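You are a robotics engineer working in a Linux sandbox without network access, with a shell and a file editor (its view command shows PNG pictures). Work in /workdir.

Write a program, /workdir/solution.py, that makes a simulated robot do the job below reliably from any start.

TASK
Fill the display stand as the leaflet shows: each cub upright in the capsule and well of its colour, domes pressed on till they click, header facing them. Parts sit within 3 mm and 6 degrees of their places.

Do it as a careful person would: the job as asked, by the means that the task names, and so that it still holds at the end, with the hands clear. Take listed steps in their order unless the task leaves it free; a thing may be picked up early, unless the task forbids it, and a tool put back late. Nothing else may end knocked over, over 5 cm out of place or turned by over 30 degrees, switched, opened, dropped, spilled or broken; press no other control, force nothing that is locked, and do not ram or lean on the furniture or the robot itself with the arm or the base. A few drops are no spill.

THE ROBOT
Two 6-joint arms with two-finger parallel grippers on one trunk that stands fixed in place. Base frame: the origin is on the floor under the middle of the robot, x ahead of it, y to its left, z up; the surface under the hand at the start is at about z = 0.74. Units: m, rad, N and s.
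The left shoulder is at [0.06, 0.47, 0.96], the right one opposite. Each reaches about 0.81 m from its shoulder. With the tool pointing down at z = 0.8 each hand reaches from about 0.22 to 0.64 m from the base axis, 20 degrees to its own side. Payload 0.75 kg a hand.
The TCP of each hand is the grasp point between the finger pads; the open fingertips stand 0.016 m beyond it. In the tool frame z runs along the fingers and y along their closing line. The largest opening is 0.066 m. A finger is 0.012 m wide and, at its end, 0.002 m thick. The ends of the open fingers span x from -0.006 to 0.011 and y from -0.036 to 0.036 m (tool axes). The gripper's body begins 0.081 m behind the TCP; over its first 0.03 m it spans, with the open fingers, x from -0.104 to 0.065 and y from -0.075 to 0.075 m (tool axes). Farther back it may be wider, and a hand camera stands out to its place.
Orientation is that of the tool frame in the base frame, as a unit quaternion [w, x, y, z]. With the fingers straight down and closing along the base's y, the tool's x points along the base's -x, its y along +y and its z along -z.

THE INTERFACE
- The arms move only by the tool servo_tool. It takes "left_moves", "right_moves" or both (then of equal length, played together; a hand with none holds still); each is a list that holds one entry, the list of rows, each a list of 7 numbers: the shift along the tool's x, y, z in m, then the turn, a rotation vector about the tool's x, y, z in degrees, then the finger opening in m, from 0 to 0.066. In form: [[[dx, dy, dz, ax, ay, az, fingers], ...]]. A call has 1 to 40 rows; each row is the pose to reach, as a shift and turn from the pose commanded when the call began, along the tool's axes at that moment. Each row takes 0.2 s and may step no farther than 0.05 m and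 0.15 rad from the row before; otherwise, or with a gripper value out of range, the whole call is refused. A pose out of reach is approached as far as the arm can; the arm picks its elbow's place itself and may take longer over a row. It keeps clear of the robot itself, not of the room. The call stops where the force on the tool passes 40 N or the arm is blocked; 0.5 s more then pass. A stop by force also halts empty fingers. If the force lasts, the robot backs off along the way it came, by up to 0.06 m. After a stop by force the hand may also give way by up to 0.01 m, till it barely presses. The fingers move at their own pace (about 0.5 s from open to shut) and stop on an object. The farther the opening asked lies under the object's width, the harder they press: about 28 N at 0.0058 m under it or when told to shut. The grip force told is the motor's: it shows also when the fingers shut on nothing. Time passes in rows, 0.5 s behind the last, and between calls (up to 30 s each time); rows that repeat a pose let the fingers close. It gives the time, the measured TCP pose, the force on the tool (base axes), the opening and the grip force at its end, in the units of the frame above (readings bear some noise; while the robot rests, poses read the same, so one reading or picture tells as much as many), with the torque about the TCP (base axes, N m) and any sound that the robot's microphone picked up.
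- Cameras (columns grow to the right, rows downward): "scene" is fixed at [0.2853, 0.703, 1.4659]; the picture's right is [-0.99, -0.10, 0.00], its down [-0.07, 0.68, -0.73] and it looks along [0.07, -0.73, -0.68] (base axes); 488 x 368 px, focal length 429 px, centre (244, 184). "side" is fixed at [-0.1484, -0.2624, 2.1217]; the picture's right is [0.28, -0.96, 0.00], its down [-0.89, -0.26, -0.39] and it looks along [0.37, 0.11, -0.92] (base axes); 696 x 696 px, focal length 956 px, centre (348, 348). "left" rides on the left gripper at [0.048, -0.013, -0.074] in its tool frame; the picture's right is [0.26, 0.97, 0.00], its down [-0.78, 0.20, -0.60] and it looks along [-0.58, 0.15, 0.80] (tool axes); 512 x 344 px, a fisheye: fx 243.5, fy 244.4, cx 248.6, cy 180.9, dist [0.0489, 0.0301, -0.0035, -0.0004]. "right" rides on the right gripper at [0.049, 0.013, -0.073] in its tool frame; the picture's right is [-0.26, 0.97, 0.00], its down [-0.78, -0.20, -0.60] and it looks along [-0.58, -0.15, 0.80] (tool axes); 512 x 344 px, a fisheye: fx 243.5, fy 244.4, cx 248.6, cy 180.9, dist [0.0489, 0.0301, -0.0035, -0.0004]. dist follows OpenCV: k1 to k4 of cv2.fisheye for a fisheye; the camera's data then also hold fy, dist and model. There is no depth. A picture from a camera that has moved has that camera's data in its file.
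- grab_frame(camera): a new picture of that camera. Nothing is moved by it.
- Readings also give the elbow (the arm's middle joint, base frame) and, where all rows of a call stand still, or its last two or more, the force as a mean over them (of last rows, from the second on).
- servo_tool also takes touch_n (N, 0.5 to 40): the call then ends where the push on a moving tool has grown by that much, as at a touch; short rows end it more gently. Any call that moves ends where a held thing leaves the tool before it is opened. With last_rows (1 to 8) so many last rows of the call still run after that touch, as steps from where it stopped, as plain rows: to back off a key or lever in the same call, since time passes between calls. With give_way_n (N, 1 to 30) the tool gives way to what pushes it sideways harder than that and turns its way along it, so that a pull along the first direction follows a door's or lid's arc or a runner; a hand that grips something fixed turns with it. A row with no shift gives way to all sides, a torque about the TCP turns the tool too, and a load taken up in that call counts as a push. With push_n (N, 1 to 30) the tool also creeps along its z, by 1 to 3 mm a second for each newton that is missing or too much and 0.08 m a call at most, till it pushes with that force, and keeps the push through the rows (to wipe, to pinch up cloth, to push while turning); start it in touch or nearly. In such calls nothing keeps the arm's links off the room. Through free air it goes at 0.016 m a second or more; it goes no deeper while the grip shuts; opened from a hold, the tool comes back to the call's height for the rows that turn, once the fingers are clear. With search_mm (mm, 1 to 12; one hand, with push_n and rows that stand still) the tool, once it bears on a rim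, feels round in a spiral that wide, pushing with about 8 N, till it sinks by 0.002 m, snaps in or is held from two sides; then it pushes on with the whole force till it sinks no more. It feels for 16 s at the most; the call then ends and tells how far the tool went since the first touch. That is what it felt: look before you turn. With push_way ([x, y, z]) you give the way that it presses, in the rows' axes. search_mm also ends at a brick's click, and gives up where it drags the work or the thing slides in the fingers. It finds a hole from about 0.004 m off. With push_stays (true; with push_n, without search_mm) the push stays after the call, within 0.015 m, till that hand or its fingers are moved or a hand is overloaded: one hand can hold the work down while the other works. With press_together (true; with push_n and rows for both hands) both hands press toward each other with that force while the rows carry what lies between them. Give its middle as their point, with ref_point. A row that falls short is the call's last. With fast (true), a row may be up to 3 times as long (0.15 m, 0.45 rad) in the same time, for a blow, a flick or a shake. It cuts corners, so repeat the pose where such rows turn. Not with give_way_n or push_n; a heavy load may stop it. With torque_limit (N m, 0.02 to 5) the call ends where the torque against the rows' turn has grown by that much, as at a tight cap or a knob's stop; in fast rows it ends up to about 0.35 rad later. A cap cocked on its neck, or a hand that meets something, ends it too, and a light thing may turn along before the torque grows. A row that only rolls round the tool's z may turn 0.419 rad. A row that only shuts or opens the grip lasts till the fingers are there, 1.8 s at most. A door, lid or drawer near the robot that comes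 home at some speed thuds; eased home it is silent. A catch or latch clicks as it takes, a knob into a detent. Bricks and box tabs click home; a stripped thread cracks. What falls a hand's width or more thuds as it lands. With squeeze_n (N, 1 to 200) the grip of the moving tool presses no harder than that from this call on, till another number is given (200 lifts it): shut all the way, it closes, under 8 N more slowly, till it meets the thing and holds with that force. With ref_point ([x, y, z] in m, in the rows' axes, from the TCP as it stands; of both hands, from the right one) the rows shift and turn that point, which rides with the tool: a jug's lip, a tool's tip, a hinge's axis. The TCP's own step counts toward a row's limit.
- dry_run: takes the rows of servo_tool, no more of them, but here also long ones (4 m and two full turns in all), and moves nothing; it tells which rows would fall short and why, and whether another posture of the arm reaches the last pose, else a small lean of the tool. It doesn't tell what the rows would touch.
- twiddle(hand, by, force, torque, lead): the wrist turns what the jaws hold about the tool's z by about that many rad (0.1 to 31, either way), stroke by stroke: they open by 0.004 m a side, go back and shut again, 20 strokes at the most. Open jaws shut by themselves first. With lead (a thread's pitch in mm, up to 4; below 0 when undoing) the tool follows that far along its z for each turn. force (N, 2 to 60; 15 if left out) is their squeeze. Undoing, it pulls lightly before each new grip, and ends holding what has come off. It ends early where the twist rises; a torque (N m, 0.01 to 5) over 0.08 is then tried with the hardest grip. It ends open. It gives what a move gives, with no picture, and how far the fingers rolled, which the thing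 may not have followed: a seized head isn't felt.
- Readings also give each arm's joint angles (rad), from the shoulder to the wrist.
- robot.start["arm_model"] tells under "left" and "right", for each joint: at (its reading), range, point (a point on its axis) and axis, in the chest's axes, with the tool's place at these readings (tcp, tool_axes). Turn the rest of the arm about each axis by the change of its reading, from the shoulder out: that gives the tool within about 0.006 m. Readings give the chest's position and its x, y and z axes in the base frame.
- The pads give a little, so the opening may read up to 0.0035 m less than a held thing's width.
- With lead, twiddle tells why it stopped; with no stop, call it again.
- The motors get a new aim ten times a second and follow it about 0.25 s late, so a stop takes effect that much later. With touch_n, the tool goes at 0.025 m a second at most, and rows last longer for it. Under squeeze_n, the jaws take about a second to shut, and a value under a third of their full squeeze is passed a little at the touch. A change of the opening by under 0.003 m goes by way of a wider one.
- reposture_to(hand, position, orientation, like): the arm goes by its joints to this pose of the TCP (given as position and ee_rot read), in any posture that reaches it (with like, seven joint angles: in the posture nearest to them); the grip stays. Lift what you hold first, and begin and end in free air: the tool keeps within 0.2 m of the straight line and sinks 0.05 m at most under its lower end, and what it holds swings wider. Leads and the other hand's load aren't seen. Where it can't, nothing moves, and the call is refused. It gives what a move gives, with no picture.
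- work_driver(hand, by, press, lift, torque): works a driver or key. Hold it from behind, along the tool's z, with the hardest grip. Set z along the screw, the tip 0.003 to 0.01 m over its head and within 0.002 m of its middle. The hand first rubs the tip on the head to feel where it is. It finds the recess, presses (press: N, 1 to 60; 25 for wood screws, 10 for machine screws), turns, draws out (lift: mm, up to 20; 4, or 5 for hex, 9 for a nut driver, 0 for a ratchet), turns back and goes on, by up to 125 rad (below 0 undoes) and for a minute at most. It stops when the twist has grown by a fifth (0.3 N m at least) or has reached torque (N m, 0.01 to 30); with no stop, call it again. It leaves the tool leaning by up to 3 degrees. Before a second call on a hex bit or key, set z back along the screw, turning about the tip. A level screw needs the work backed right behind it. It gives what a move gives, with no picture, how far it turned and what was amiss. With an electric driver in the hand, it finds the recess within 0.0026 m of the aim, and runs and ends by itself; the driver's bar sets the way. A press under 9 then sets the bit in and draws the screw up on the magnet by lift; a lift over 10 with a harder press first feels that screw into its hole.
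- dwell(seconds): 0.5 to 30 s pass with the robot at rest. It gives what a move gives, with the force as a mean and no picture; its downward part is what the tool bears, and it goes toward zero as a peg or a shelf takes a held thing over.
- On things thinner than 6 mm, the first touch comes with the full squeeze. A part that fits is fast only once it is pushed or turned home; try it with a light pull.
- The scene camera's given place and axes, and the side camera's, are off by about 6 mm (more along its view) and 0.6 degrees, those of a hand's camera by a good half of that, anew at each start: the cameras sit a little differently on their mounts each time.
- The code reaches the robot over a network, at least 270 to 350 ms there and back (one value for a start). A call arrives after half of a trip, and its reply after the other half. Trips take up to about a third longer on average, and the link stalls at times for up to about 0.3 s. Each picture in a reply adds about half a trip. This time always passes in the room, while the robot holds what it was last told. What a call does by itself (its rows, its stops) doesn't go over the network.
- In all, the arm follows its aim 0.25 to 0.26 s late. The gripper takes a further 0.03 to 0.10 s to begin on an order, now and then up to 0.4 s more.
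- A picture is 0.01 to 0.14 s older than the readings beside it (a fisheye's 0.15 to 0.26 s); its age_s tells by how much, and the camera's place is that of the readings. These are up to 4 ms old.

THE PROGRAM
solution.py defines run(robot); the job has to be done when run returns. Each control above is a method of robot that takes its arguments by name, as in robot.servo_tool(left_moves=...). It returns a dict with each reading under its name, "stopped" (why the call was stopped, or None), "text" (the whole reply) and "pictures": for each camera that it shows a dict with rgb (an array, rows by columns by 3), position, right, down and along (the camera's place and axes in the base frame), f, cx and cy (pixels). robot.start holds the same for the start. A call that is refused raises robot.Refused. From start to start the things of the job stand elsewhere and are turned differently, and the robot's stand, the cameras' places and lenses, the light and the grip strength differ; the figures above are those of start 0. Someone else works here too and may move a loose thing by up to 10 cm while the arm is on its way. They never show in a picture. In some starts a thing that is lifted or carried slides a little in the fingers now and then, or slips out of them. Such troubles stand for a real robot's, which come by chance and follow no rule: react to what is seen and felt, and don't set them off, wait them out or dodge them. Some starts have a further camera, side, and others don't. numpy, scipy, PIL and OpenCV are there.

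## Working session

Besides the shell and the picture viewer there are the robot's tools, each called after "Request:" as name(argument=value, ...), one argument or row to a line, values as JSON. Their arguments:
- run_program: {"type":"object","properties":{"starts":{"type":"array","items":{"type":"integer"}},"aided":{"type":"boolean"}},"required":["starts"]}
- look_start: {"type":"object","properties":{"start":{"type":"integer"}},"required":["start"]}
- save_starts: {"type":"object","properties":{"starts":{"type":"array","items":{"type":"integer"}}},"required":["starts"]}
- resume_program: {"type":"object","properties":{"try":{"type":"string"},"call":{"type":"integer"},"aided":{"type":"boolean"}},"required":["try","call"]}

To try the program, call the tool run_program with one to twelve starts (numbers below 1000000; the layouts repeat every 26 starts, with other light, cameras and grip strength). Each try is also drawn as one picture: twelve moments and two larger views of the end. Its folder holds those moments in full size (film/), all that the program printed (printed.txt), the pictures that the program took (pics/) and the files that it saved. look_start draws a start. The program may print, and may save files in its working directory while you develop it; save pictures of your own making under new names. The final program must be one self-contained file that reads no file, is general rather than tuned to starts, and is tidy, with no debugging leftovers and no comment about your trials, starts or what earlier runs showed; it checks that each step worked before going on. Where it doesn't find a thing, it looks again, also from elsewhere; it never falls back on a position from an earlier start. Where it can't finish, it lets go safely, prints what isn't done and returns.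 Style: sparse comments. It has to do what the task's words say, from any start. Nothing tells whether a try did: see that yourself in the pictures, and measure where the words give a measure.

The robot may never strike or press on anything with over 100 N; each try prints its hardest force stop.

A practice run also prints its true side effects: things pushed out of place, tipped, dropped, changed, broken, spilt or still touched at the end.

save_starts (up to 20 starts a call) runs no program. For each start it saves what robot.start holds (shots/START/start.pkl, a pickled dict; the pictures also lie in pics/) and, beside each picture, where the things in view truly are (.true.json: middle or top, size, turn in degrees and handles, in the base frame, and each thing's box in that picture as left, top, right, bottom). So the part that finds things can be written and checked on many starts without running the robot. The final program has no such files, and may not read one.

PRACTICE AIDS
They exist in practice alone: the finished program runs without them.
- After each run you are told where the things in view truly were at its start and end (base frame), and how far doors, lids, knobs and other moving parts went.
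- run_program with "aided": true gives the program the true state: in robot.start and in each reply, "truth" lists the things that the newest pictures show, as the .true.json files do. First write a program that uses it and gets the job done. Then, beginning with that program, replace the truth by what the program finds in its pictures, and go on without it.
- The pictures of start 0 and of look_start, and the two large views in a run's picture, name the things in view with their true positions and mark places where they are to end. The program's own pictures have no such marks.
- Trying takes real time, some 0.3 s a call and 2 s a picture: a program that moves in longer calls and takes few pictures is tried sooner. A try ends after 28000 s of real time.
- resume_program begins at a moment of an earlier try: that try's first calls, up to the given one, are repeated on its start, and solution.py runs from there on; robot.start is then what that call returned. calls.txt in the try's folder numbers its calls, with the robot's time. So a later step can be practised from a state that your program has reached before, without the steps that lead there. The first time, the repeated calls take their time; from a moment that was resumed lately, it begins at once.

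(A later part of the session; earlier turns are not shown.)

```bash
cd /workdir; ls; ls src tools exp; wc src/*.py; cat src/a_geom.py src/b_arm.py
```

```text
build.sh
exp
pics
runs
shots
solution.py
src
src_ctx3
start0
tools
v
exp:
b_arm_old.py
base0.py
cam_stub.py
e1.py
e10.py
e11.py
e12.py
e13.py
e2.py
e3.py
e4.py
e5.py
e6.py
e7.py
e8.py
e9.py
h_job_old.py
hooks.py
log_stub.py
truth_things.py

src:
a_geom.py
b_arm.py
c_view.py
d_fit.py
e_shapes.py
f_find.py
g_plan.py
h_scene.py
i_job.py

tools:
calls.py
crop.py
cubs.py
fine.py
fit0.py
held.py
ims.py
kin0.py
lg.py
lib.py
mk.sh
mock.py
mont.py
moves.py
rel.py
rep.py
series.py
st0.py
steers.py
sub.py
sum.py
truth.py
vis0.py
zoom.py
  110   371  2730 src/a_geom.py
  218  1420 11501 src/b_arm.py
  122   680  6239 src/c_view.py
  208  1380 10379 src/d_fit.py
  142   915  6172 src/e_shapes.py
  129   896  6822 src/f_find.py
  254  2015 14896 src/g_plan.py
  193  1425 11131 src/h_scene.py
  394  1973 18237 src/i_job.py
 1770 11075 88107 total
"""Fills the capsule display stand: insert, cups, cubs, domes and header card, in the leaflet's order."""
import functools
import itertools

import cv2
import numpy as np
from scipy import ndimage
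from scipy.linalg import block_diag
from scipy.optimize import least_squares
from scipy.spatial.distance import cdist
from scipy.spatial.transform import Rotation

DEG = np.pi / 180
UP = np.array([0.0, 0.0, 1.0])
TABLE = 0.74
inv, norm = np.linalg.inv, np.linalg.norm


class Trouble(Exception):
    """A step did not work."""


# ---------------------------------------------------------------- geometry

def about(axis, angle):
    """Rotations about a base axis, for one angle or many."""
    i, j = (axis + 1) % 3, (axis + 2) % 3
    rot = np.zeros(np.shape(angle) + (3, 3))
    rot[..., axis, axis] = 1
    rot[..., i, i] = rot[..., j, j] = np.cos(angle)
    rot[..., j, i], rot[..., i, j] = np.sin(angle), -np.sin(angle)
    return rot


rx, ry, rz = (functools.partial(about, axis) for axis in range(3))


def pose(p=(0, 0, 0), rot=np.eye(3)):
    T = np.zeros(np.broadcast_shapes(np.shape(p)[:-1], rot.shape[:-2]) + (4, 4))
    T[..., :3, :3], T[..., :3, 3], T[..., 3, 3] = rot, p, 1
    return T


def flat(x, y, yaw=0.0, z=TABLE):
    return pose((x, y, z), rz(yaw))


def apply(T, points):
    """Points under one pose, or under each of many."""
    return np.asarray(points) @ np.swapaxes(T[..., :3, :3], -1, -2) + (T[:3, 3] if T.ndim == 2 else T[..., None, :3, 3])


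def turn(vector):
    return cv2.Rodrigues(np.asarray(vector, float))[0]


def turn_vector(rot):
    return Rotation.from_matrix(rot).as_rotvec()


def twist(x):
    return pose(x[:3], turn(x[3:6]))


def untwist(T):
    return np.r_[T[:3, 3], turn_vector(T[:3, :3])]


def shifted(T, by):
    return pose(T[..., :3, 3] + by, T[..., :3, :3])


def apart(T, other):
    """The shift and the turn from another pose to this one, in base axes."""
    return np.r_[T[:3, 3] - other[:3, 3], turn_vector(T[:3, :3] @ other[:3, :3].T)]


def displaced(T, by):
    return pose(T[:3, 3] + by[:3], turn(by[3:]) @ T[:3, :3])


def turned(T, angles):
    """A pose turned on the spot by each of some angles, in degrees."""
    return pose(T[:3, 3], rz(np.array(angles) * DEG) @ T[:3, :3])


def yaw_of(T):
    return np.arctan2(T[1, 0], T[0, 0])


def levelled(T):
    return pose(T[:3, 3], rz(yaw_of(T)))


def tilt_of(T):
    return np.arccos(np.clip(T[2, 2], -1, 1))


def wrap(a):
    return (a + np.pi) % (2 * np.pi) - np.pi


def unit(v):
    return v / (norm(v, axis=-1, keepdims=True) + 1e-12)


def pointing(heading, lean=0.0):
    """Tool axes: fingers down and leaning towards heading, the camera behind them."""
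    return rz(heading) @ ry(np.pi - lean)



# ---------------------------------------------------------------- arms

UPPER_ARM, ELBOW_BEND = np.hypot(0.3, 0.05955), np.arctan2(0.05955, 0.3)
FOREARM, HAND = 0.3, 0.1998
OPEN = 0.066
JOINT_LOW = np.array([-2.0, -1.6, 0.72, -1.9, 0.3, -2.95])
JOINT_HIGH = np.array([2.0, 1.16, 2.8, 1.9, 2.1, 2.95])
STIFFNESS = np.array([43, 265, 227, 10, 37, 10])
NOISE = np.random.default_rng(0).normal(size=(500, 6))


class Arm:
    """One arm. True joint angles are the motors' plus an offset; the left ones are mirrored to share one model."""

    def __init__(self, robot, side):
        self.robot, self.side, self.sign = robot, side, 1 if side == "left" else -1
        start = robot.start
        self.mirror = np.array([-self.sign, 1, 1, -self.sign, 1, -self.sign])
        self.shoulder = np.round(np.add(start["chest position"], start["arm_model"][side]["point"][1]), 3)
        self.offset, self.opening, self.held, self.clicks, self.failed = np.zeros(6), OPEN, None, 0, []
        self.read(start)
        self.command = self.fk(self.motor)
        self.play = np.zeros(6)
        self.mount = self.given_mount = inv(self.command) @ camera_pose(start["pictures"][side])

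    def fk(self, q):
        swing, lift, bend, roll, pitch, spin = np.moveaxis(q, -1, 0)
        upper, fore = rz(swing) @ ry(lift + ELBOW_BEND), rz(swing) @ ry(lift + bend)
        rot = fore @ rz(roll) @ ry(pitch) @ rz(spin)
        return pose(self.shoulder + upper[..., 2] * UPPER_ARM + fore[..., 2] * FOREARM + rot[..., 2] * HAND, rot)

    def ik(self, T):
        """Joint angles for one pose or many; the arm is stretched towards those out of reach."""
        w = T[..., :3, 3] - T[..., :3, 2] * HAND - self.shoulder
        far = np.clip(norm(w, axis=-1), 0.02, UPPER_ARM + FOREARM - 1e-9)
        swing = np.arctan2(w[..., 1], w[..., 0])
        lift = np.arctan2(np.hypot(w[..., 0], w[..., 1]), w[..., 2])
        lift = lift - np.arccos((UPPER_ARM ** 2 + far ** 2 - FOREARM ** 2) / (2 * UPPER_ARM * far))
        bend = np.pi - np.arccos((UPPER_ARM ** 2 + FOREARM ** 2 - far ** 2) / (2 * UPPER_ARM * FOREARM))
        m = np.swapaxes(rz(swing) @ ry(lift + bend), -1, -2) @ T[..., :3, :3]
        return np.stack([swing, lift - ELBOW_BEND, bend + ELBOW_BEND, np.arctan2(m[..., 1, 2], m[..., 0, 2]),
                         np.arccos(np.clip(m[..., 2, 2], -1, 1)), np.arctan2(m[..., 2, 1], -m[..., 2, 0])], -1)

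    def jacobian(self, q):
        return np.array([self.fk(q + 1e-5 * e)[:3, 3] - self.fk(q)[:3, 3] for e in np.eye(6)]).T / 1e-5

    def slack(self, T):
        """The least angle between a joint and its working limit at a pose."""
        motor = self.ik(T) - self.offset
        return np.minimum(motor - JOINT_LOW, JOINT_HIGH - motor).min(-1)

    def bearing(self, point):
        return np.arctan2(point[..., 1] - self.shoulder[1], point[..., 0] - self.shoulder[0])

    def read(self, reply):
        """Takes over the readings; the finer position reading refines the coarse joint readings."""
        q = np.delete(reply[self.side + "_joint angles"], 2) * self.mirror
        J, rest = self.jacobian(q), reply[self.side + "_position"] - self.fk(q)[:3, 3]
        self.motor = q + J.T @ np.linalg.solve(J @ J.T + 0.002 * np.eye(3), rest)
        self.gap, self.force = reply[self.side + "_finger_gap"], np.array(reply[self.side + "_force"])
        self.reply, self.clicks = reply, self.clicks + ("snap" in str(reply.get("heard")))

    @property
    def tcp(self):
        return self.fk(self.motor + self.offset)

    def as_read(self, T):
        return self.fk(self.ik(T) - self.offset)

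    @property
    def tip(self):
        """The point that is steered, in the tool's frame: the foot of what the hand holds."""
        return self.held.in_hand[:, 3] if self.held else np.eye(4)[3]

    @property
    def sag(self):
        """The middle of each joint's band, as it shows while the hand is in free air."""
        return self.ik(self.command) - self.motor - self.play * self.band / 2

    @property
    def band(self):
        """Friction: a joint stands still while its command moves within a band of this width."""
        return np.array([0.57, 3.5 * self.polar(self.tcp)[0], 0.75, 0.15, 0.15, 0.5]) * DEG

    def send(self, commands, opening=None, **options):
        """Plays commanded poses as rows. False if the robot stopped or fell short on the way."""
        self.opening = self.opening if opening is None else float(np.clip(opening, 0, OPEN))
        commands, before, aims = list(commands), self.motor, self.ik(np.array([self.command, *commands]))
        while commands:
            rows, last = [], np.zeros(6)
            while len(rows) < min(40, len(commands)) and norm(last[3:]) < 2.4:
                k = len(rows)
                x = untwist(inv(self.command) @ commands[k])
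                if norm(x[:3] - last[:3]) > 0.048 or norm(x[3:] - last[3:]) > 0.145:
                    commands.insert(k, self.command @ twist((x + last) / 2))
                    continue
                rows.append([*x[:3].tolist(), *np.degrees(x[3:]).tolist(), self.opening])
                last = x
            self.read(self.robot.servo_tool(**{self.side + "_moves": [rows]}, **options))
            self.command, commands = commands[len(rows) - 1], commands[len(rows):]
            if self.reply["stopped"] or "out of reach" in self.reply["text"]:
                self.command, self.play = self.fk(self.motor), np.zeros(6)
                return False
        self.track_play(np.diff(aims, axis=0), self.motor - before)
        return True

    def track_play(self, steps, moved):
        """Keeps where each joint's command lies in its band, from -1 to 1."""
        half, net = self.band / 2, steps.sum(0)
        slid = (np.abs(moved) > 0.15 * DEG) & (moved * net > 0)
        seen = np.where(slid, np.sign(moved), np.clip(self.play + (net - moved) / half, -1, 1))
        for step in steps:
            self.play = np.clip(self.play + step / half, -1, 1)
        self.play = np.where(np.abs(steps).sum(0) < np.abs(net) + 0.1 * DEG, seen, self.play)

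    def polar(self, T):
        """A pose as the wrist's distance and bearing from the shoulder, height, relative heading, lean and roll."""
        wrist = T[:3, 3] - T[:3, 2] * HAND
        heading, roll = np.arctan2(-T[0, 1], T[1, 1]), np.arcsin(T[2, 1])
        lean = np.arctan2(-T[2, 0], -T[2, 2])
        return np.array([norm((wrist - self.shoulder)[:2]), self.bearing(wrist), T[2, 3],
                         wrap(heading - self.bearing(wrist)), lean, roll])

    def from_polar(self, polar):
        far, bearing, z, heading, lean, roll = np.moveaxis(polar, -1, 0)
        rot = rz(bearing + heading) @ rx(roll) @ pointing(0.0, lean)
        p = self.shoulder + far[..., None] * rz(bearing)[..., 0] + rot[..., 2] * HAND
        p[..., 2] = z
        return pose(p, rot)

    def sweep(self, stations, step=0.035):
        """Poses through polar stations, a row apart, easing in and out."""
        stations = np.array(stations)
        s = np.linspace(0, len(stations) - 1, 20 * len(stations))
        fine = np.array([np.interp(s, range(len(stations)), column) for column in stations.T]).T
        poses = self.from_polar(fine)
        change = np.maximum(norm(np.diff(poses[:, :3, 3], axis=0), axis=1),
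                            0.2 * norm(np.diff(poses[:, :3, :3], axis=0), axis=(1, 2)))
        along = np.r_[0, np.cumsum(change + 1e-9)]
        s = np.linspace(0, 1, int(1.3 * along[-1] / step) + 3)[1:]
        s = (0.6 * s * s * (3 - 2 * s) + 0.4 * s) * along[-1]
        return self.from_polar(np.array([np.interp(s, along, column) for column in fine.T]).T)

    def follow(self, poses, opening=None):
        return self.send([self.as_read(T) for T in poses] + [self.as_read(poses[-1])], opening)

    def nudge(self, shift, **options):
        """Shifts the command, in base axes."""
        count = int(norm(shift) / 0.008) + 1
        shares = np.minimum(np.arange(1, count + 3) / count, 1)
        return self.send([shifted(self.command, s * np.array(shift)) for s in shares], **options)

    def miss(self, goal):
        """The shift and the turn that would take the hand to a pose."""
        goal, here = self.as_read(goal), self.fk(self.motor)
        return (goal - here)[:3] @ self.tip, turn_vector(goal[:3, :3] @ here[:3, :3].T)

    def command_for(self, wanted, rot):
        """The command with given axes that, for all the doubt about the friction, best shifts the hand as wanted."""
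        gaps = np.array([1 - self.play, -1 - self.play])[:, None] * self.band / 2
        upper, lower = gaps + NOISE[:32].reshape(2, 16, 6) * (0.2 * np.abs(gaps) + 0.03 * DEG)
        command = pose(self.command[:3] @ self.tip - rot @ self.tip[:3], rot)
        aim, shift = self.ik(self.command), wanted
        for spread in (0.006, 0.002, 0.0007, 0.0002):
            shifts = shift + spread * NOISE[:, :3] * (np.arange(len(NOISE)) > 0)[:, None]
            step = (self.ik(shifted(command, shifts)) - aim)[:, None]
            moved = np.maximum(step - upper, 0) + np.minimum(step - lower, 0)
            reached = (self.fk(self.motor + moved) - self.fk(self.motor))[..., :3, :] @ self.tip
            cost = ((reached - wanted) ** 2 @ (1, 1, 0.4)).mean(1) + 0.002 * ((shifts - wanted) ** 2).sum(1)
            shift = shifts[cost.argmin()]
        return shifted(command, shift)

    def steer(self, goal, turning=False, **options):
        """Takes the hand straight to a pose or, without turning, to its position."""
        wanted, rot = self.miss(goal)[0], self.command[:3, :3]
        if turning:
            move = self.ik(goal) - self.offset - self.motor
            slack = (np.clip(move / (0.2 * DEG), -1, 1) - self.play) * self.band / 2
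            rot = self.fk(self.ik(self.command) + move + slack)[:3, :3]
        last = self.command_for(wanted, rot)
        first = self.command_for(0.003 * unit(wanted), self.command[:3, :3]) if norm(wanted) > 0.007 else last
        way = untwist(inv(first) @ last)
        shares = np.linspace(0, 1, int(np.ceil(max(norm(way[:3]), 0.2 * norm(way[3:])) / 0.008)) + 1)
        return self.send([first @ twist(s * way) for s in shares] + [last] * 3, **options)

    def settle(self, goal, within, tries=3):
        """Steers until the hand is that near a position, or twice that in height."""
        for _ in range(tries):
            if norm(self.miss(goal)[0] * (1, 1, 0.5)) > within and not self.steer(goal):
                return False
        return True

    def bear_down(self, force):
        """Adds to the downward push of a hand that rests on something, without pushing it sideways."""
        J = self.jacobian(self.motor)
        return self.nudge(-force * (J / STIFFNESS) @ J[2])

    def unload(self, sag):
        """Takes back a push, so that the hand stays where it is when it lets go."""
        self.send([self.fk(self.motor + sag)] * 3)
        self.play = np.zeros(6)

    def descend(self, goal, tries=2):
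        """Lowers the hand to a position or till it meets something. Returns how far above it the hand stays."""
        sag = self.sag
        for _ in range(tries):
            self.steer(goal)
            shift = self.miss(goal)[0]
            if shift[2] < -0.001:
                self.unload(sag)
            if norm(shift * (1, 1, 0.7)) < 0.001:
                break
        return -self.miss(goal)[0][2]

    def grip(self, opening, **options):
        return self.send([self.command] * 3, opening, **options)
```

```bash
cd /workdir; cat src/g_plan.py src/i_job.py
```

```text
# ---------------------------------------------------------------- planning

TRUNK = np.array([(0, 0, 0, 0.175, 0.7, 0, 0, 0.87), (0, 0, 0, 0.16, 0.7, 0, 0, 0.92),
                  (0.06, 0.47, 0, 0, 0, 0.1, 0, 1.0), (0.06, -0.47, 0, 0, 0, 0.1, 0, 1.0)])
HOVER = 0.045
# The direction, in tool axes, in which a hand camera has the clearest view.
AIM = np.array([-0.35, 0, 0.94])
RELAY_COST, HOPELESS = 3.0, 30.0
BODY = 0.001 * np.array(
    [(x, y, -81) for x in (-28, 0, 28) for y in range(-75, 76, 25)]
    + [(x, y, -78) for x in (47, 65) for y in (-33, -11, 11, 33)]
    + [(x, y, z) for x, z in ((-55, -90), (-80, -87), (-104, -90), (-104, -130)) for y in (-36, -12, 12, 36)]
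    + [(45 * x, 45 * y, z) for x, y, _ in around(8) for z in (-140, -200, -240)])
# Where a part is pinched: height, how far the fingertips reach below that, its width, and the opening for it.
PINCH = {"insert": (0.0105, 0.003, 0.054, OPEN), "cup": (0.0165, 0.0045, 0.049, 0.064),
         "cub": (HEAD[2], 0.003, 0.022, 0.04), "dome": (0.0045, 0.0025, 0.05, 0.064),
         "card": (0.101, 0.006, 0.003, 0.03)}


def fingers(opening):
    s = np.array([0, 0.06, 0.14, 0.25, 0.4, 0.6, 0.8, 1])[:, None, None]
    points = np.r_[((1 - s) * FINGER[0, :4] + s * FINGER[0, 4:]).reshape(-1, 3), FINGER[1, :6]]
    return np.r_[finger_points(points, opening, -1), finger_points(points, opening, 1)]


def in_blocks(points, blocks):
    """Each point in the frame of each block: along, across and height."""
    dx, dy = points[..., 0, None] - blocks[:, 0], points[..., 1, None] - blocks[:, 1]
    cos, sin = np.cos(blocks[:, 2]), np.sin(blocks[:, 2])
    return cos * dx + sin * dy, cos * dy - sin * dx, points[..., -1, None]


def room_beside(points, blocks):
    """How far each point lies outside each block, seen from above."""
    x, y, _ = in_blocks(points, blocks)
    x, y = np.abs(x) - blocks[:, 3], np.abs(y) - blocks[:, 4]
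    return np.hypot(np.maximum(x, 0), np.maximum(y, 0)) + np.minimum(np.maximum(x, y), 0) - blocks[:, 5]


def crowding(hands, points, blocks, scale=0.003):
    """Grows as points of the hand come near blocks or the table. Points far from the fingertips need more room."""
    margin = 0.08 * np.maximum(FINGER[0, 0, 2] - points[:, 2], 0)[:, None]
    points = apply(hands, points)
    near = norm(blocks[:, :2] - hands[..., :2, 3].reshape(-1, 1, 2), axis=-1).min(0)
    blocks = blocks[near < 0.24 + norm(blocks[:, 3:6], axis=1)]
    z = points[..., 2:]
    room = np.concatenate([np.maximum(room_beside(points, blocks) - margin, 3 * (z - margin - blocks[:, 7])),
                           3 * (z - margin - TABLE) + 0.004], -1).min(-2)
    return 5 * (np.exp(-np.maximum(room, -0.03) / scale) + 20 * np.maximum(-room, 0) / scale).sum(-1)


def straining(arm, hands):
    """Grows as joints near their limits, and near poses at which the arm has fallen short."""
    slack = arm.slack(hands)
    cost = np.where(slack < -0.09, HOPELESS * (1 - slack), 2 * np.exp(-slack / 0.08))
    for T in arm.failed:
        cost = cost + 8 * np.exp(-(((hands - T) * (3, 3, 3, 18)) ** 2).sum((-1, -2)))
    return cost


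def hidden(points, eye, blocks):
    """Which points lie behind or inside blocks."""
    facing = np.arctan2(eye[1] - blocks[:, 1], eye[0] - blocks[:, 0])
    blocks = np.c_[blocks[:, :2], np.where(blocks[:, 5] > 0, facing, blocks[:, 2]), blocks[:, 3:]]
    half = blocks[:, 3:5] + blocks[:, 5:6] * (0.8, 1)
    low, high = np.c_[-half, blocks[:, 6]], np.c_[half, blocks[:, 7]]
    start, end = (np.stack(np.broadcast_arrays(*in_blocks(p, blocks)), -1) for p in (points, eye[None]))
    a, b = (low - start) / (end - start + 1e-12), (high - start) / (end - start + 1e-12)
    enter, leave = np.minimum(a, b).max(-1), np.maximum(a, b).min(-1)
    return ((enter < leave) & (leave > 0.01) & (enter < 1)).any(-1)


@functools.lru_cache(None)
def holds(kind):
    """Hand poses in a part's frame, by way of holding and heading, as it is picked and once the fingers have squared it,
    and how awkward each is. A small part is best held under the camera, and a cub by its face and the back of its head."""
    height, depth = PINCH[kind][:2]
    long = kind in ("insert", "card")
    headings = np.arange(0, 360, 180 if long else 10) * DEG
    leans = np.arange(-45, 76 if kind == "card" else 61, 5 if long else 7.5) * DEG
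    places = {"insert": (0, -0.015, 0.015), "card": np.arange(-0.09, 0.091, 0.015)}.get(kind, (0,))
    skews = (0, -5, 5, -10, 10, -15, 15, -20, 20) if kind == "card" else (0,)
    best_lean, give = {"cub": (-24, 30), "dome": (-10, 40), "cup": (-5, 45)}.get(kind, (0, 45))
    picking, holding, awkward = [], [], []
    for lean, x, skew in itertools.product(leans, places, skews):
        side = np.sin(lean)
        pad = np.array([0.0034 + 0.003 * side, 0, 0.0164 - (depth - 0.0049 * abs(side) + 0.003 * side ** 2) / np.cos(lean)])
        pad[2] = max(pad[2], 0.006)
        for hands, rot in ((picking, rx(skew * DEG) @ pointing(headings, lean)), (holding, pointing(headings, lean))):
            hands.append(pose((x, 0, height) - rot @ pad, rot))
        awkward.append(((lean / DEG - best_lean) / give) ** 2 + (x / (0.07 if kind == "card" else 0.015)) ** 2 + (skew / 5) ** 2)
    across = np.minimum((np.sin(headings) / 0.15) ** 2, 2.5) + 2.5 * np.minimum((np.sin(2 * headings) / 0.5) ** 2, 1)
    return np.array(picking), np.array(holding), np.array(awkward)[:, None] + across * (kind == "cub")


def squared(in_hand):
    """A flat-sided part's pose in the hand, once the fingers have squared it."""
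    pad, normal = pose((0.003, 0, 0.013)), in_hand[:3, 1] * np.sign(in_hand[1, 1])
    T = pad @ pose(rot=turn(np.arccos(min(normal[1], 1)) * unit(np.cross(normal, (0, 1, 0))))) @ inv(pad) @ in_hand
    return shifted(T, (0, -T[1, 3], 0))


def arm_blocks(arm):
    """Columns round an arm's hand and forearm."""
    T, q = arm.tcp, arm.motor
    wrist, elbow = T[:3, 3] - HAND * T[:3, 2], arm.shoulder + UPPER_ARM * (rz(q[0]) @ ry(q[1] + ELBOW_BEND))[:, 2]
    spots = [(apply(T, (-0.02, 0, -0.09)), 0.09)] + [(wrist + s * (elbow - wrist), 0.05) for s in (0, 0.3, 0.6)]
    return np.array([(x, y, 0, 0, 0, radius, z - radius, z + radius) for (x, y, z), radius in spots])


class Leg:
    """One pick and place by one arm. With a taker, the place is in the air and the other arm takes the part that way."""

    def __init__(self, cost, arm, hold, goal, taker=None):
        self.cost, self.arm, self.hold, self.goal, self.taker = cost, arm, hold, goal, taker


class Planner:
    def __init__(self, arms, things):
        self.arms, self.things = arms, things

    def blocks(self, thing=None, T=None):
        """Everything but a thing and, if it stands at T, the capsule that it is part of."""
        others = [other for other in self.things if other.T is not None and other is not thing]
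        if T is not None and thing.kind in CLOUDS:
            others = [other for other in others
                      if other.kind not in CLOUDS or norm((other.middle() - thing.middle(T))[:2]) > 0.02]
        return np.concatenate([TRUNK] + [other.blocks() for other in others])

    def efforts(self, thing, T, hands, blocks=None):
        """For each arm, the cost of standing and hovering at hand poses with a thing at T."""
        costs = np.array([np.maximum(straining(arm, hands), straining(arm, shifted(hands, 1.2 * HOVER * UP)))
                          for arm in self.arms])
        costs += (hands[..., 2, 1] / 0.15) ** 2 * (thing.kind != "card") + 30 * np.maximum(hands[..., 2, 2] + 0.25, 0)
        worth = costs.min(0) < HOPELESS
        if blocks is not None and worth.any():
            costs[:, worth] += (crowding(hands[worth], fingers(PINCH[thing.kind][3]), blocks)
                                + crowding(hands[worth], BODY, np.r_[blocks, thing.blocks(T)]))
        return costs

    def ends(self, thing, T, blocks=None):
        return self.efforts(thing, T, T @ holds(thing.kind)[T is not thing.T], blocks)

    def best_leg(self, thing, pick, place, goal):
        hands, _, awkward = holds(thing.kind)
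        free = thing.kind in ROUND
        total = pick + awkward + (place.min(-1, keepdims=True) if free else place)
        arm, way, heading = np.unravel_index(total.argmin(), total.shape)
        if free:
            goal = goal @ hands[way, place[arm, way].argmin()] @ inv(hands[way, heading])
        return Leg(total.min(), self.arms[arm], hands[way, heading], goal)

    def free_spots(self, thing):
        """Bare places on the table, with what each costs."""
        spots = flat(0, 0)[None].repeat(27 * 61, 0)
        spots[:, :2, 3] = np.mgrid[0.25:0.515:0.01, -0.3:0.305:0.01].reshape(2, -1).T
        blocks = np.concatenate([self.blocks(thing)] + [other.footprint() for other in self.things
                                                        if other.kind.endswith("tray") and other.T is not None])
        room = room_beside(spots[:, :3, 3], blocks).min(1)
        chosen = []
        for k in np.argsort(-room):
            if room[k] > min(thing.reach, 0.027) + 0.02 and all(norm(spots[k] - spots[j]) > 0.035 for j in chosen):
                chosen.append(k)
        return spots[chosen], blocks

    def handover(self, thing, pick, place, k):
        """The best way for arm k to pick the card up and hand it to the other one."""
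        picking, hands, awkward = holds(thing.kind)
        picking, hands, ends = picking.reshape(-1, 4, 4), hands.reshape(-1, 4, 4), []
        spots = np.array([flat(x, y, yaw * DEG, 0.83) for x in (0.3, 0.36, 0.42) for y in (-0.08, 0, 0.08)
                          for yaw in range(0, 360, 15)])
        cloud = np.r_[fingers(PINCH[thing.kind][3])[::2], BODY]
        for arm, costs in ((self.arms[k], pick[k]), (self.arms[1 - k], place[1 - k])):
            costs, chosen = (costs + awkward).ravel(), []
            for i in np.argsort(costs)[:600]:
                if len(chosen) < 50 and all(norm(apart(hands[i], hands[j]) * (8, 8, 8, 1, 1, 1)) > 0.2 for j in chosen):
                    chosen.append(i)
            in_air = straining(arm, spots[:, None] @ hands[chosen]) + straining(arm, spots[:, None] @ hands[chosen] @ pose(-0.05 * UP))
            ends.append((picking[chosen], costs[chosen] + in_air / 2, apply(hands[chosen], cloud)))
        (gives, giving, giver), (takes, taking, taker) = ends
        room = np.array([[cdist(a, b).min() for b in taker] for a in giver])
        total = giving[:, :, None] + taking[:, None] + 20 * np.exp(-(room - 0.02) / 0.012)
        total += crowding(spots, thing.underside(), self.blocks(thing), 0.012)[:, None, None]
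        spot, i, j = np.unravel_index(total.argmin(), total.shape)
        return Leg(total.min() + RELAY_COST, self.arms[k], gives[i], spots[spot], takes[j])

    def next_leg(self, thing, goal):
        """The move that takes a thing to its goal or, where that is easier, to a spot from which it can get there."""
        blocks = self.blocks(thing)
        pick, place = (self.ends(thing, T, self.blocks(thing, T)) for T in (thing.T, goal))
        best = self.best_leg(thing, pick, place, goal)
        if best.cost < RELAY_COST + pick.min() + place.min():
            return best
        if thing.kind == "card":
            return min(best, *(self.handover(thing, pick, place, k) for k in (0, 1)), key=lambda leg: leg.cost)
        spots, taken = self.free_spots(thing)

        def by_way_of(spot, blocks=None):
            there = self.ends(thing, spot, blocks)
            leg = self.best_leg(thing, pick, there, spot)
            leg.cost += RELAY_COST + self.best_leg(thing, there, place, goal).cost
            leg.cost += norm(spot[:3, 3] - thing.T[:3, 3]) + crowding(spot, thing.underside() + 0.004 * UP, taken, 0.004)
            return leg

        yaws = [0] if thing.kind in ROUND else np.arange(0, 360, 20) * DEG
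        rough = sorted((by_way_of(spot @ flat(0, 0, yaw, 0)) for spot in spots for yaw in yaws), key=lambda leg: leg.cost)
        return min([best] + [by_way_of(leg.goal, blocks) for leg in rough[:12] + rough[12:120:9]], key=lambda leg: leg.cost)

    def spot_for(self, arm):
        """A free place on the table for the thing as it is held."""
        thing = arm.held
        spots, taken = self.free_spots(thing)
        goals = np.concatenate([turned(spot, range(0, 360, 20)) for spot in spots[:25]])
        hands = goals @ inv(thing.in_hand)
        cost = self.efforts(thing, goals[0], hands)[self.arms.index(arm)]
        cost += crowding(hands, self.outline(arm), taken) + norm(hands[:, :3, 3] - arm.tcp[:3, 3], axis=1)
        return goals[cost.argmin()]

    def vantage(self, arm, point, distance, dislike):
        """A pose from which the hand's camera looks at a point. dislike prices the directions of view."""
        leans, headings = np.meshgrid(np.arange(-20, 56, 7.5) * DEG, np.arange(0, 360, 10) * DEG)
        rot = pointing(headings.ravel(), leans.ravel())
        aims = rot @ AIM
        hands = pose(point - distance * aims - rot @ arm.mount[:3, 3], rot)
        cost = straining(arm, hands) + dislike(aims) + (arm.ik(hands)[:, 5] / 2.5) ** 2
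        cost += crowding(hands, self.outline(arm), self.obstacles(arm), 0.012)
        return hands[cost.argmin()], cost.min()

    def obstacles(self, arm):
        return np.r_[self.blocks(arm.held), arm_blocks(self.arms[arm is self.arms[0]])]

    def outline(self, arm, opening=0):
        """Points on the hand and on what it holds."""
        points = np.r_[fingers(max(opening, arm.gap)), BODY]
        return np.r_[points, apply(arm.held.in_hand, arm.held.underside())] if arm.held else points

    def route(self, arm, goal, opening):
        """Poses that lead to a goal by the lowest path that keeps well clear of everything."""
        points, blocks = self.outline(arm, opening), self.obstacles(arm)
        ends, paths = np.array([arm.polar(arm.tcp), arm.polar(goal)]), []
        for rise, back, lean in itertools.product((0, 0.02, 0.04, 0.07, 0.1, 0.14, 0.19), (0, 0.05, 0.12), (1, 0.2)):
            over = ends.copy()
            over[:, 2] = np.maximum(ends[:, 2], ends[:, 2].min() + rise)
            over[:, 0] = np.minimum(over[:, 0], np.sqrt(0.575 ** 2 - (over[:, 2] + HAND * np.cos(over[:, 4])
                                                                      - arm.shoulder[2]) ** 2))
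            over[:, 0] = np.where(over[:, 2] > ends[:, 2], over[:, 0], ends[:, 0])
            inner = np.c_[np.minimum(over[:, 0], over[:, 0].max() - back), over[:, 1:4], lean * over[:, 4:]]
            stations = [ends[0], over[0], inner[0], inner[1], over[1], ends[1]]
            poses = arm.sweep(stations, 0.02)
            cost = crowding(poses, points, blocks, 0.012).mean() + 0.3 * straining(arm, poses).mean()
            paths.append((cost + 4 * rise + 3 * back - 0.5 * lean, stations))
        return arm.sweep(min(paths, key=lambda path: path[0])[1])


# ---------------------------------------------------------------- the job

# Hand poses for looking over the table, mirrored for the right arm: x, y, z, heading and lean in degrees.
< truncated lines 260-326 >
...other places."""
        views = []
        for arm in self.arms:
            self.park(arm)
        for arm in self.arms:
            for (x, y, z, heading, lean), change in zip(SURVEY, NOISE[9 * variation:] * (variation > 0)):
                self.travel(arm, pose((x + 0.015 * change[0], (y + 0.04 * change[1]) * arm.sign, z),
                                      pointing((heading + 20 * change[2]) * arm.sign * DEG, lean * DEG)))
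                views.append(self.look(arm))
            self.park(arm)
        return views

    def explore(self):
        scene, views = self.scene, []
        for variation in range(3):
            views += self.survey(variation)
            scene.find(Chart(views), [scene.stand, scene.insert])
            calibrate(self.arms, views, [thing for thing in (scene.stand, scene.insert) if thing.T is not None])
            scene.find(Chart(views), [thing for thing in scene.things if thing.T is None])
            if all(thing.T is not None for thing in (scene.stand, *scene.parts)):
                return
        if scene.stand.T is None:
            raise Trouble("the stand was not found")

    def look_around(self, point, arms):
        """Pictures of a place from three sides."""
        arm = min(arms, key=lambda arm: norm(arm.shoulder - point))
        self.park(self.other(arm))
        views, seen_along = [], [-UP]
        for _ in range(3):
            hand, _ = self.planner.vantage(arm, point, 0.3, lambda aims: sum(
                3 * np.exp(-(norm(aims - aim, axis=1) / 0.4) ** 2) for aim in seen_along[1:]) + 3 * (1 + aims[:, 2]))
            self.travel(arm, hand, None if arm.held else OPEN)
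            views.append(self.look(arm))
            seen_along.append(hand[:3, :3] @ AIM)
        return views

    def search_for(self, thing):
        """Looks for a thing round its last place, then all over the table."""
        scene = self.scene
        if thing.T is not None:
            point = np.r_[thing.middle()[:2], TABLE]
            views = self.look_around(point, self.arms)
            scene.find(Chart(views), [thing], point)
            if thing.T is None and thing.kind in CLOUDS:
                thing.T = self.goal_of(thing)
                if not any(scene.see_loose(thing, view) for view in views):
                    thing.T = None
        for variation in range(2):
            if thing.T is None:
                scene.find(Chart(self.survey(variation)), [part for part in scene.parts if not part.mounted])
        if thing.T is None:
            thing.absent = []
            raise Trouble(f"the {thing} was not found")

    def find_display(self, arm):
        scene = self.scene
        point, mounted = scene.stand.T[:3, 3], scene.insert.mounted
        chart, probe = Chart(self.look_around(point, [arm])), Thing("insert" if mounted else "stand")
        T = chart.match(probe, norm(CELLS - point[:2], axis=-1) < 0.18)[1]
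        poses = [T @ pose((0, 0.0112, 0))] if mounted else turned(T, (0, 180))
        scene.move_display(max(poses, key=lambda T: sum(sight(view, stand_edges, T)[1] for view in chart.views)))
        if not any([scene.see_display(view, 20) for view in chart.views]):
            raise Trouble("the stand was not found")

    def goal_of(self, thing):
        return self.scene.stand.T @ self.scene.place_of(thing)

    def look_across(self, arm, point, T, distances):
        """Takes a hand to where its camera looks at the long side of something that stands at T, its front if it can."""
        def dislike(aims):
            return 6 * (aims @ T[:3, 0]) ** 2 + (aims @ T[:3, 1] < 0) + ((aims[:, 2] + 0.64) / 0.2) ** 2

        choices = [self.planner.vantage(arm, point, distance, dislike) for distance in distances]
        self.travel(arm, choices[np.argmin([cost + k for k, (_, cost) in enumerate(choices)])][0], OPEN)

    def face_card(self, arm):
        card = self.scene.card
        self.look_across(arm, card.middle(), card.T, (0.24, 0.3, 0.36))
        return self.scene.see_card(self.look(arm))

    def approach(self, thing):
        """Plans a leg and hovers over the thing until the picture bears the plan out."""
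        missed = 0
        for _ in range(7):
            if thing.T is None:
                self.search_for(thing)
            leg = self.planner.next_leg(thing, self.goal_of(thing))
            arm, planned = leg.arm, thing.T
            self.park(self.other(arm))
            seen = thing.kind != "card" or self.face_card(arm)
            if seen:
                self.travel(arm, shifted(thing.T @ leg.hold, HOVER * UP), PINCH[thing.kind][3])
                seen = thing.kind == "card" or self.scene.see_loose(thing, self.look(arm))
            if not seen:
                thing.absent += [thing.middle()] * (missed > 0)
                missed += 1
                self.search_for(thing)
            elif norm(apart(thing.T, planned) * (1, 1, 1, 0.1, 0.1, 0.1)) < 0.018:
                return leg
        raise Trouble(f"the {thing} could not be made out")

    def take(self, arm, thing):
        arm.grip(0)
        thing.in_hand, thing.mounted, thing.absent, arm.held = inv(arm.tcp) @ thing.T, False, [], thing
        if thing.kind in LONG:
            thing.in_hand = squared(thing.in_hand)

    def pick(self, thing, leg):
        arm, scene = leg.arm, self.scene
        arm.steer(shifted(thing.T @ leg.hold, 0.014 * UP), turning=True)
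        view = self.look(arm)
        if thing.kind != "card" and not scene.see_loose(thing, view, True):
            raise Trouble(f"the {thing} went out of sight")
        if arm.descend(thing.T @ leg.hold) > 0.009:
            self.rise(arm)
            raise Trouble(f"the fingers met something over the {thing}")
        self.take(arm, thing)
        self.check_grip(arm)
        self.rise(arm)
        view = self.look(arm)
        if thing.kind != "card":
            scene.see_held(arm, view)

    def hand_over(self, leg):
        """Passes the card to the other hand in the air. False if that hand missed it."""
        giver, taker, card = leg.arm, self.other(leg.arm), leg.arm.held
        self.travel(giver, leg.goal @ inv(card.in_hand))
        card.T = giver.tcp @ card.in_hand
        if not self.face_card(taker):
            raise Trouble("the card could not be made out")
        hand = card.T @ leg.taker
        self.travel(taker, hand @ pose(-0.06 * UP), PINCH["card"][3])
        taker.steer(hand @ pose(-0.02 * UP), turning=True)
        self.look(taker)
        taker.steer(hand)
        given = card.in_hand
        self.take(taker, card)
        leaving = giver if self.gripping(taker) else taker
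        leaving.held, card.in_hand = None, card.in_hand if leaving is giver else given
        leaving.grip(PINCH["card"][3])
        leaving.steer(leaving.tcp @ pose(-0.06 * UP))
        self.park(leaving)
        return leaving is giver

    def release(self, arm):
        thing = arm.held
        thing.T, arm.held = arm.tcp @ thing.in_hand, None
        arm.grip(arm.gap + 0.008 if thing.kind == "cub" else PINCH[thing.kind][3])
        self.rise(arm)

    def set_down(self, arm, goal):
        """Puts the held thing on the table."""
        self.travel(arm, shifted(goal @ inv(arm.held.in_hand), HOVER * UP))
        self.scene.see_held(arm, self.look(arm))
        arm.steer(shifted(goal @ inv(arm.held.in_hand), 0.012 * UP), turning=True)
        arm.descend(shifted(goal @ inv(arm.held.in_hand), -0.005 * UP), 1)
        self.check_grip(arm)
        self.release(arm)

    def see_both(self, arm, doubt=2.5):
        """Measures the held part and the display. False if the display isn't there."""
        thing, scene = arm.held, self.scene
        self.check_grip(arm)
        view = self.look(arm)
        if thing is not scene.card:
            scene.see_held(arm, view)
        if not scene.see_display(view, doubt, thing):
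            return False
        if self.observer:
            aside = self.look(self.observer)
            scene.register(aside)
            if thing is scene.card and not scene.see_held(arm, aside):
                raise Trouble("the card could not be made out in the hand")
            if scene.see_against_display(thing, [view, aside], prior((4, 0.7, 4), (0.7, 2, 0.7), arm.tcp[:3, :3])):
                thing.in_hand = inv(arm.tcp) @ thing.T
        return True

    def put_in(self, arm, goal):
        """Lines the held part up over its seat by sight and lowers it. The other hand's camera watches a long part."""
        thing, scene, self.observer = arm.held, self.scene, None
        place, (height, most_tilt, most_turn), clicks = inv(scene.stand.T) @ goal, LINE_UP[thing.kind], arm.clicks

        def hand(height):
            return shifted(scene.stand.T @ place @ inv(thing.in_hand), height * UP)

        def line_up(height, within, rounds):
            for left in range(rounds, 0, -1):
                rotation = arm.miss(hand(height))[1] / DEG
                if max(norm(rotation[:2]) / most_tilt, abs(rotation[2]) / most_turn) > (1 if left > 3 else 2):
                    arm.steer(hand(height + 0.003), turning=True)
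                arm.settle(hand(height), within * 0.8, 2)
                self.see_both(arm)
                if norm(arm.miss(hand(height))[0][:2]) < within:
                    return

        def lower(height):
            arm.descend(hand(height), 1 + (thing is scene.card))
            self.see_both(arm)
            ends = np.outer((-1, 1), (thing.sizes[0, 2], 0, 0))
            off = 1000 * (apply(inv(scene.stand.T @ place) @ thing.T, ends) - ends - max(height, 0) * UP)
            return norm(off[:, :2], axis=1).max() < LET_GO[thing.kind][0] and off[:, 2].max() < LET_GO[thing.kind][1]

        for attempt in range(3):
            self.travel(arm, hand(0.08 if thing.kind in LONG else HOVER))
            if self.see_both(arm, 12):
                break
            if attempt == 2:
                raise Trouble("the stand could not be made out")
            self.find_display(arm)
        if thing.kind in LONG:
            self.observer = self.other(arm)
            self.look_across(self.observer, scene.stand.T[:3, 3] + thing.height / 2 * UP, scene.stand.T, (0.3, 0.36, 0.42))
            self.see_both(arm, 4)
        arm.steer(hand(height + 0.02), turning=True)
        self.see_both(arm, 4)
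        for _ in range(4):
            line_up(height + 0.006, 0.002, 5)
            line_up(height, 0.0008, 5)
            sag = arm.sag
            if all(map(lower, (0.02, -0.002) if thing is scene.card else [-0.003])) or arm.clicks > clicks:
                break
            arm.steer(shifted(arm.tcp, (hand(height)[2, 3] - arm.tcp[2, 3]) * UP))
        else:
            raise Trouble(f"the {thing} would not go into its seat")
        if thing.kind == "dome":
            for _ in range(6):
                if arm.clicks == clicks:
                    arm.bear_down(5)
            arm.unload(sag)
            thing.clicked |= arm.clicks > clicks
        self.release(arm)
        thing.T = scene.stand.T @ place

    def in_place(self, thing, arm):
        """Looks whether a part that was just let go sits in its place."""
        scene, view, place = self.scene, self.look(arm), inv(self.scene.stand.T) @ thing.T
        scene.see_display(view, 3, thing)
        thing.T = scene.stand.T @ place
        if self.observer:
            aside = self.look(self.observer)
            scene.register(aside)
            seen, share = scene.see_against_display(thing, [view, aside], prior((4, 4, 4), (2, 2, 2))), 0
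        else:
            thing.mounted = True
            weights = prior((3, 3, 2), np.full(3, 0.5 if thing.clicked else 8))
            thing.T, share = scene.measure([thing], view, weights, span=0.003)
            seen = share > LEAST_SHARE[thing.kind]
        goal = scene.stand.T @ place
        error = untwist(inv(goal) @ thing.T)
        error = np.array([norm(error[:2] + np.cross(error[3:], UP)[:2] * thing.height / 2) * 1000, abs(error[2]) * 1000,
                          norm(error[3:5]) / DEG, abs(error[5]) / DEG])
        note("placed", thing, error.round(1), round(share, 2))
        thing.mounted = seen and (error < ALLOWED[thing.kind]).all() or thing.clicked and share < SURE["dome"]
        if thing.mounted:
            thing.T = goal
        return thing.mounted

    def recover(self):
        """After trouble, sets down what a hand still holds and lifts the hands clear."""
        for arm in self.arms:
            thing = arm.held
            if self.gripping(arm):
                self.rise(arm, 0.02)
                if thing.kind != "card":
                    self.set_down(arm, self.planner.spot_for(arm))
            elif thing:
                thing.T, arm.held = arm.tcp @ thing.in_hand, None
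                self.rise(arm)
                self.search_for(thing)

    def fetch(self, thing):
        """Gets a part into a hand that can mount it and returns that arm and the goal, or moves the part nearer."""
        leg = self.approach(thing)
        self.pick(thing, leg)
        if leg.taker is not None:
            if not any(self.hand_over(leg) for _ in range(3)):
                raise Trouble("the card could not be handed over")
            return self.other(leg.arm), self.goal_of(thing)
        if norm(leg.goal[:3, 3] - self.goal_of(thing)[:3, 3]) < 1e-6:
            return leg.arm, leg.goal
        self.set_down(leg.arm, leg.goal)
        return None, None

    def mount(self, thing):
        """Brings a part to its place, by way of the table where need be, and tries again after trouble."""
        for _ in range(8):
            try:
                self.recover()
                holding = [arm for arm in self.arms if arm.held]
                arm, goal = (holding[0], self.goal_of(thing)) if holding else self.fetch(thing)
                if arm:
                    self.put_in(arm, goal)
                    if self.in_place(thing, arm):
                        return
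                    print(f"the {thing} does not sit right")
            except Trouble as trouble:
                print(trouble)
        raise Trouble(f"the {thing} could not be put in place")

    def finish(self):
        """Empties the hands and takes them clear of the work."""
        self.recover()
        for arm in sorted(self.arms, key=lambda arm: arm is not self.observer):
            if arm.held:
                self.set_down(arm, shifted(self.scene.holder.T, 0.006 * UP))
            self.park(arm)


def run(robot):
    job = Job(robot)
    try:
        job.explore()
        for part in job.scene.parts:
            job.mount(part)
    except (Trouble, robot.Refused) as trouble:
        print(trouble)
    try:
        job.finish()
    except (Trouble, robot.Refused) as trouble:
        print(trouble)
    missing = [str(part) for part in job.scene.parts if not part.mounted]
    print("not done: " + ", ".join(missing) if missing else "done")
```

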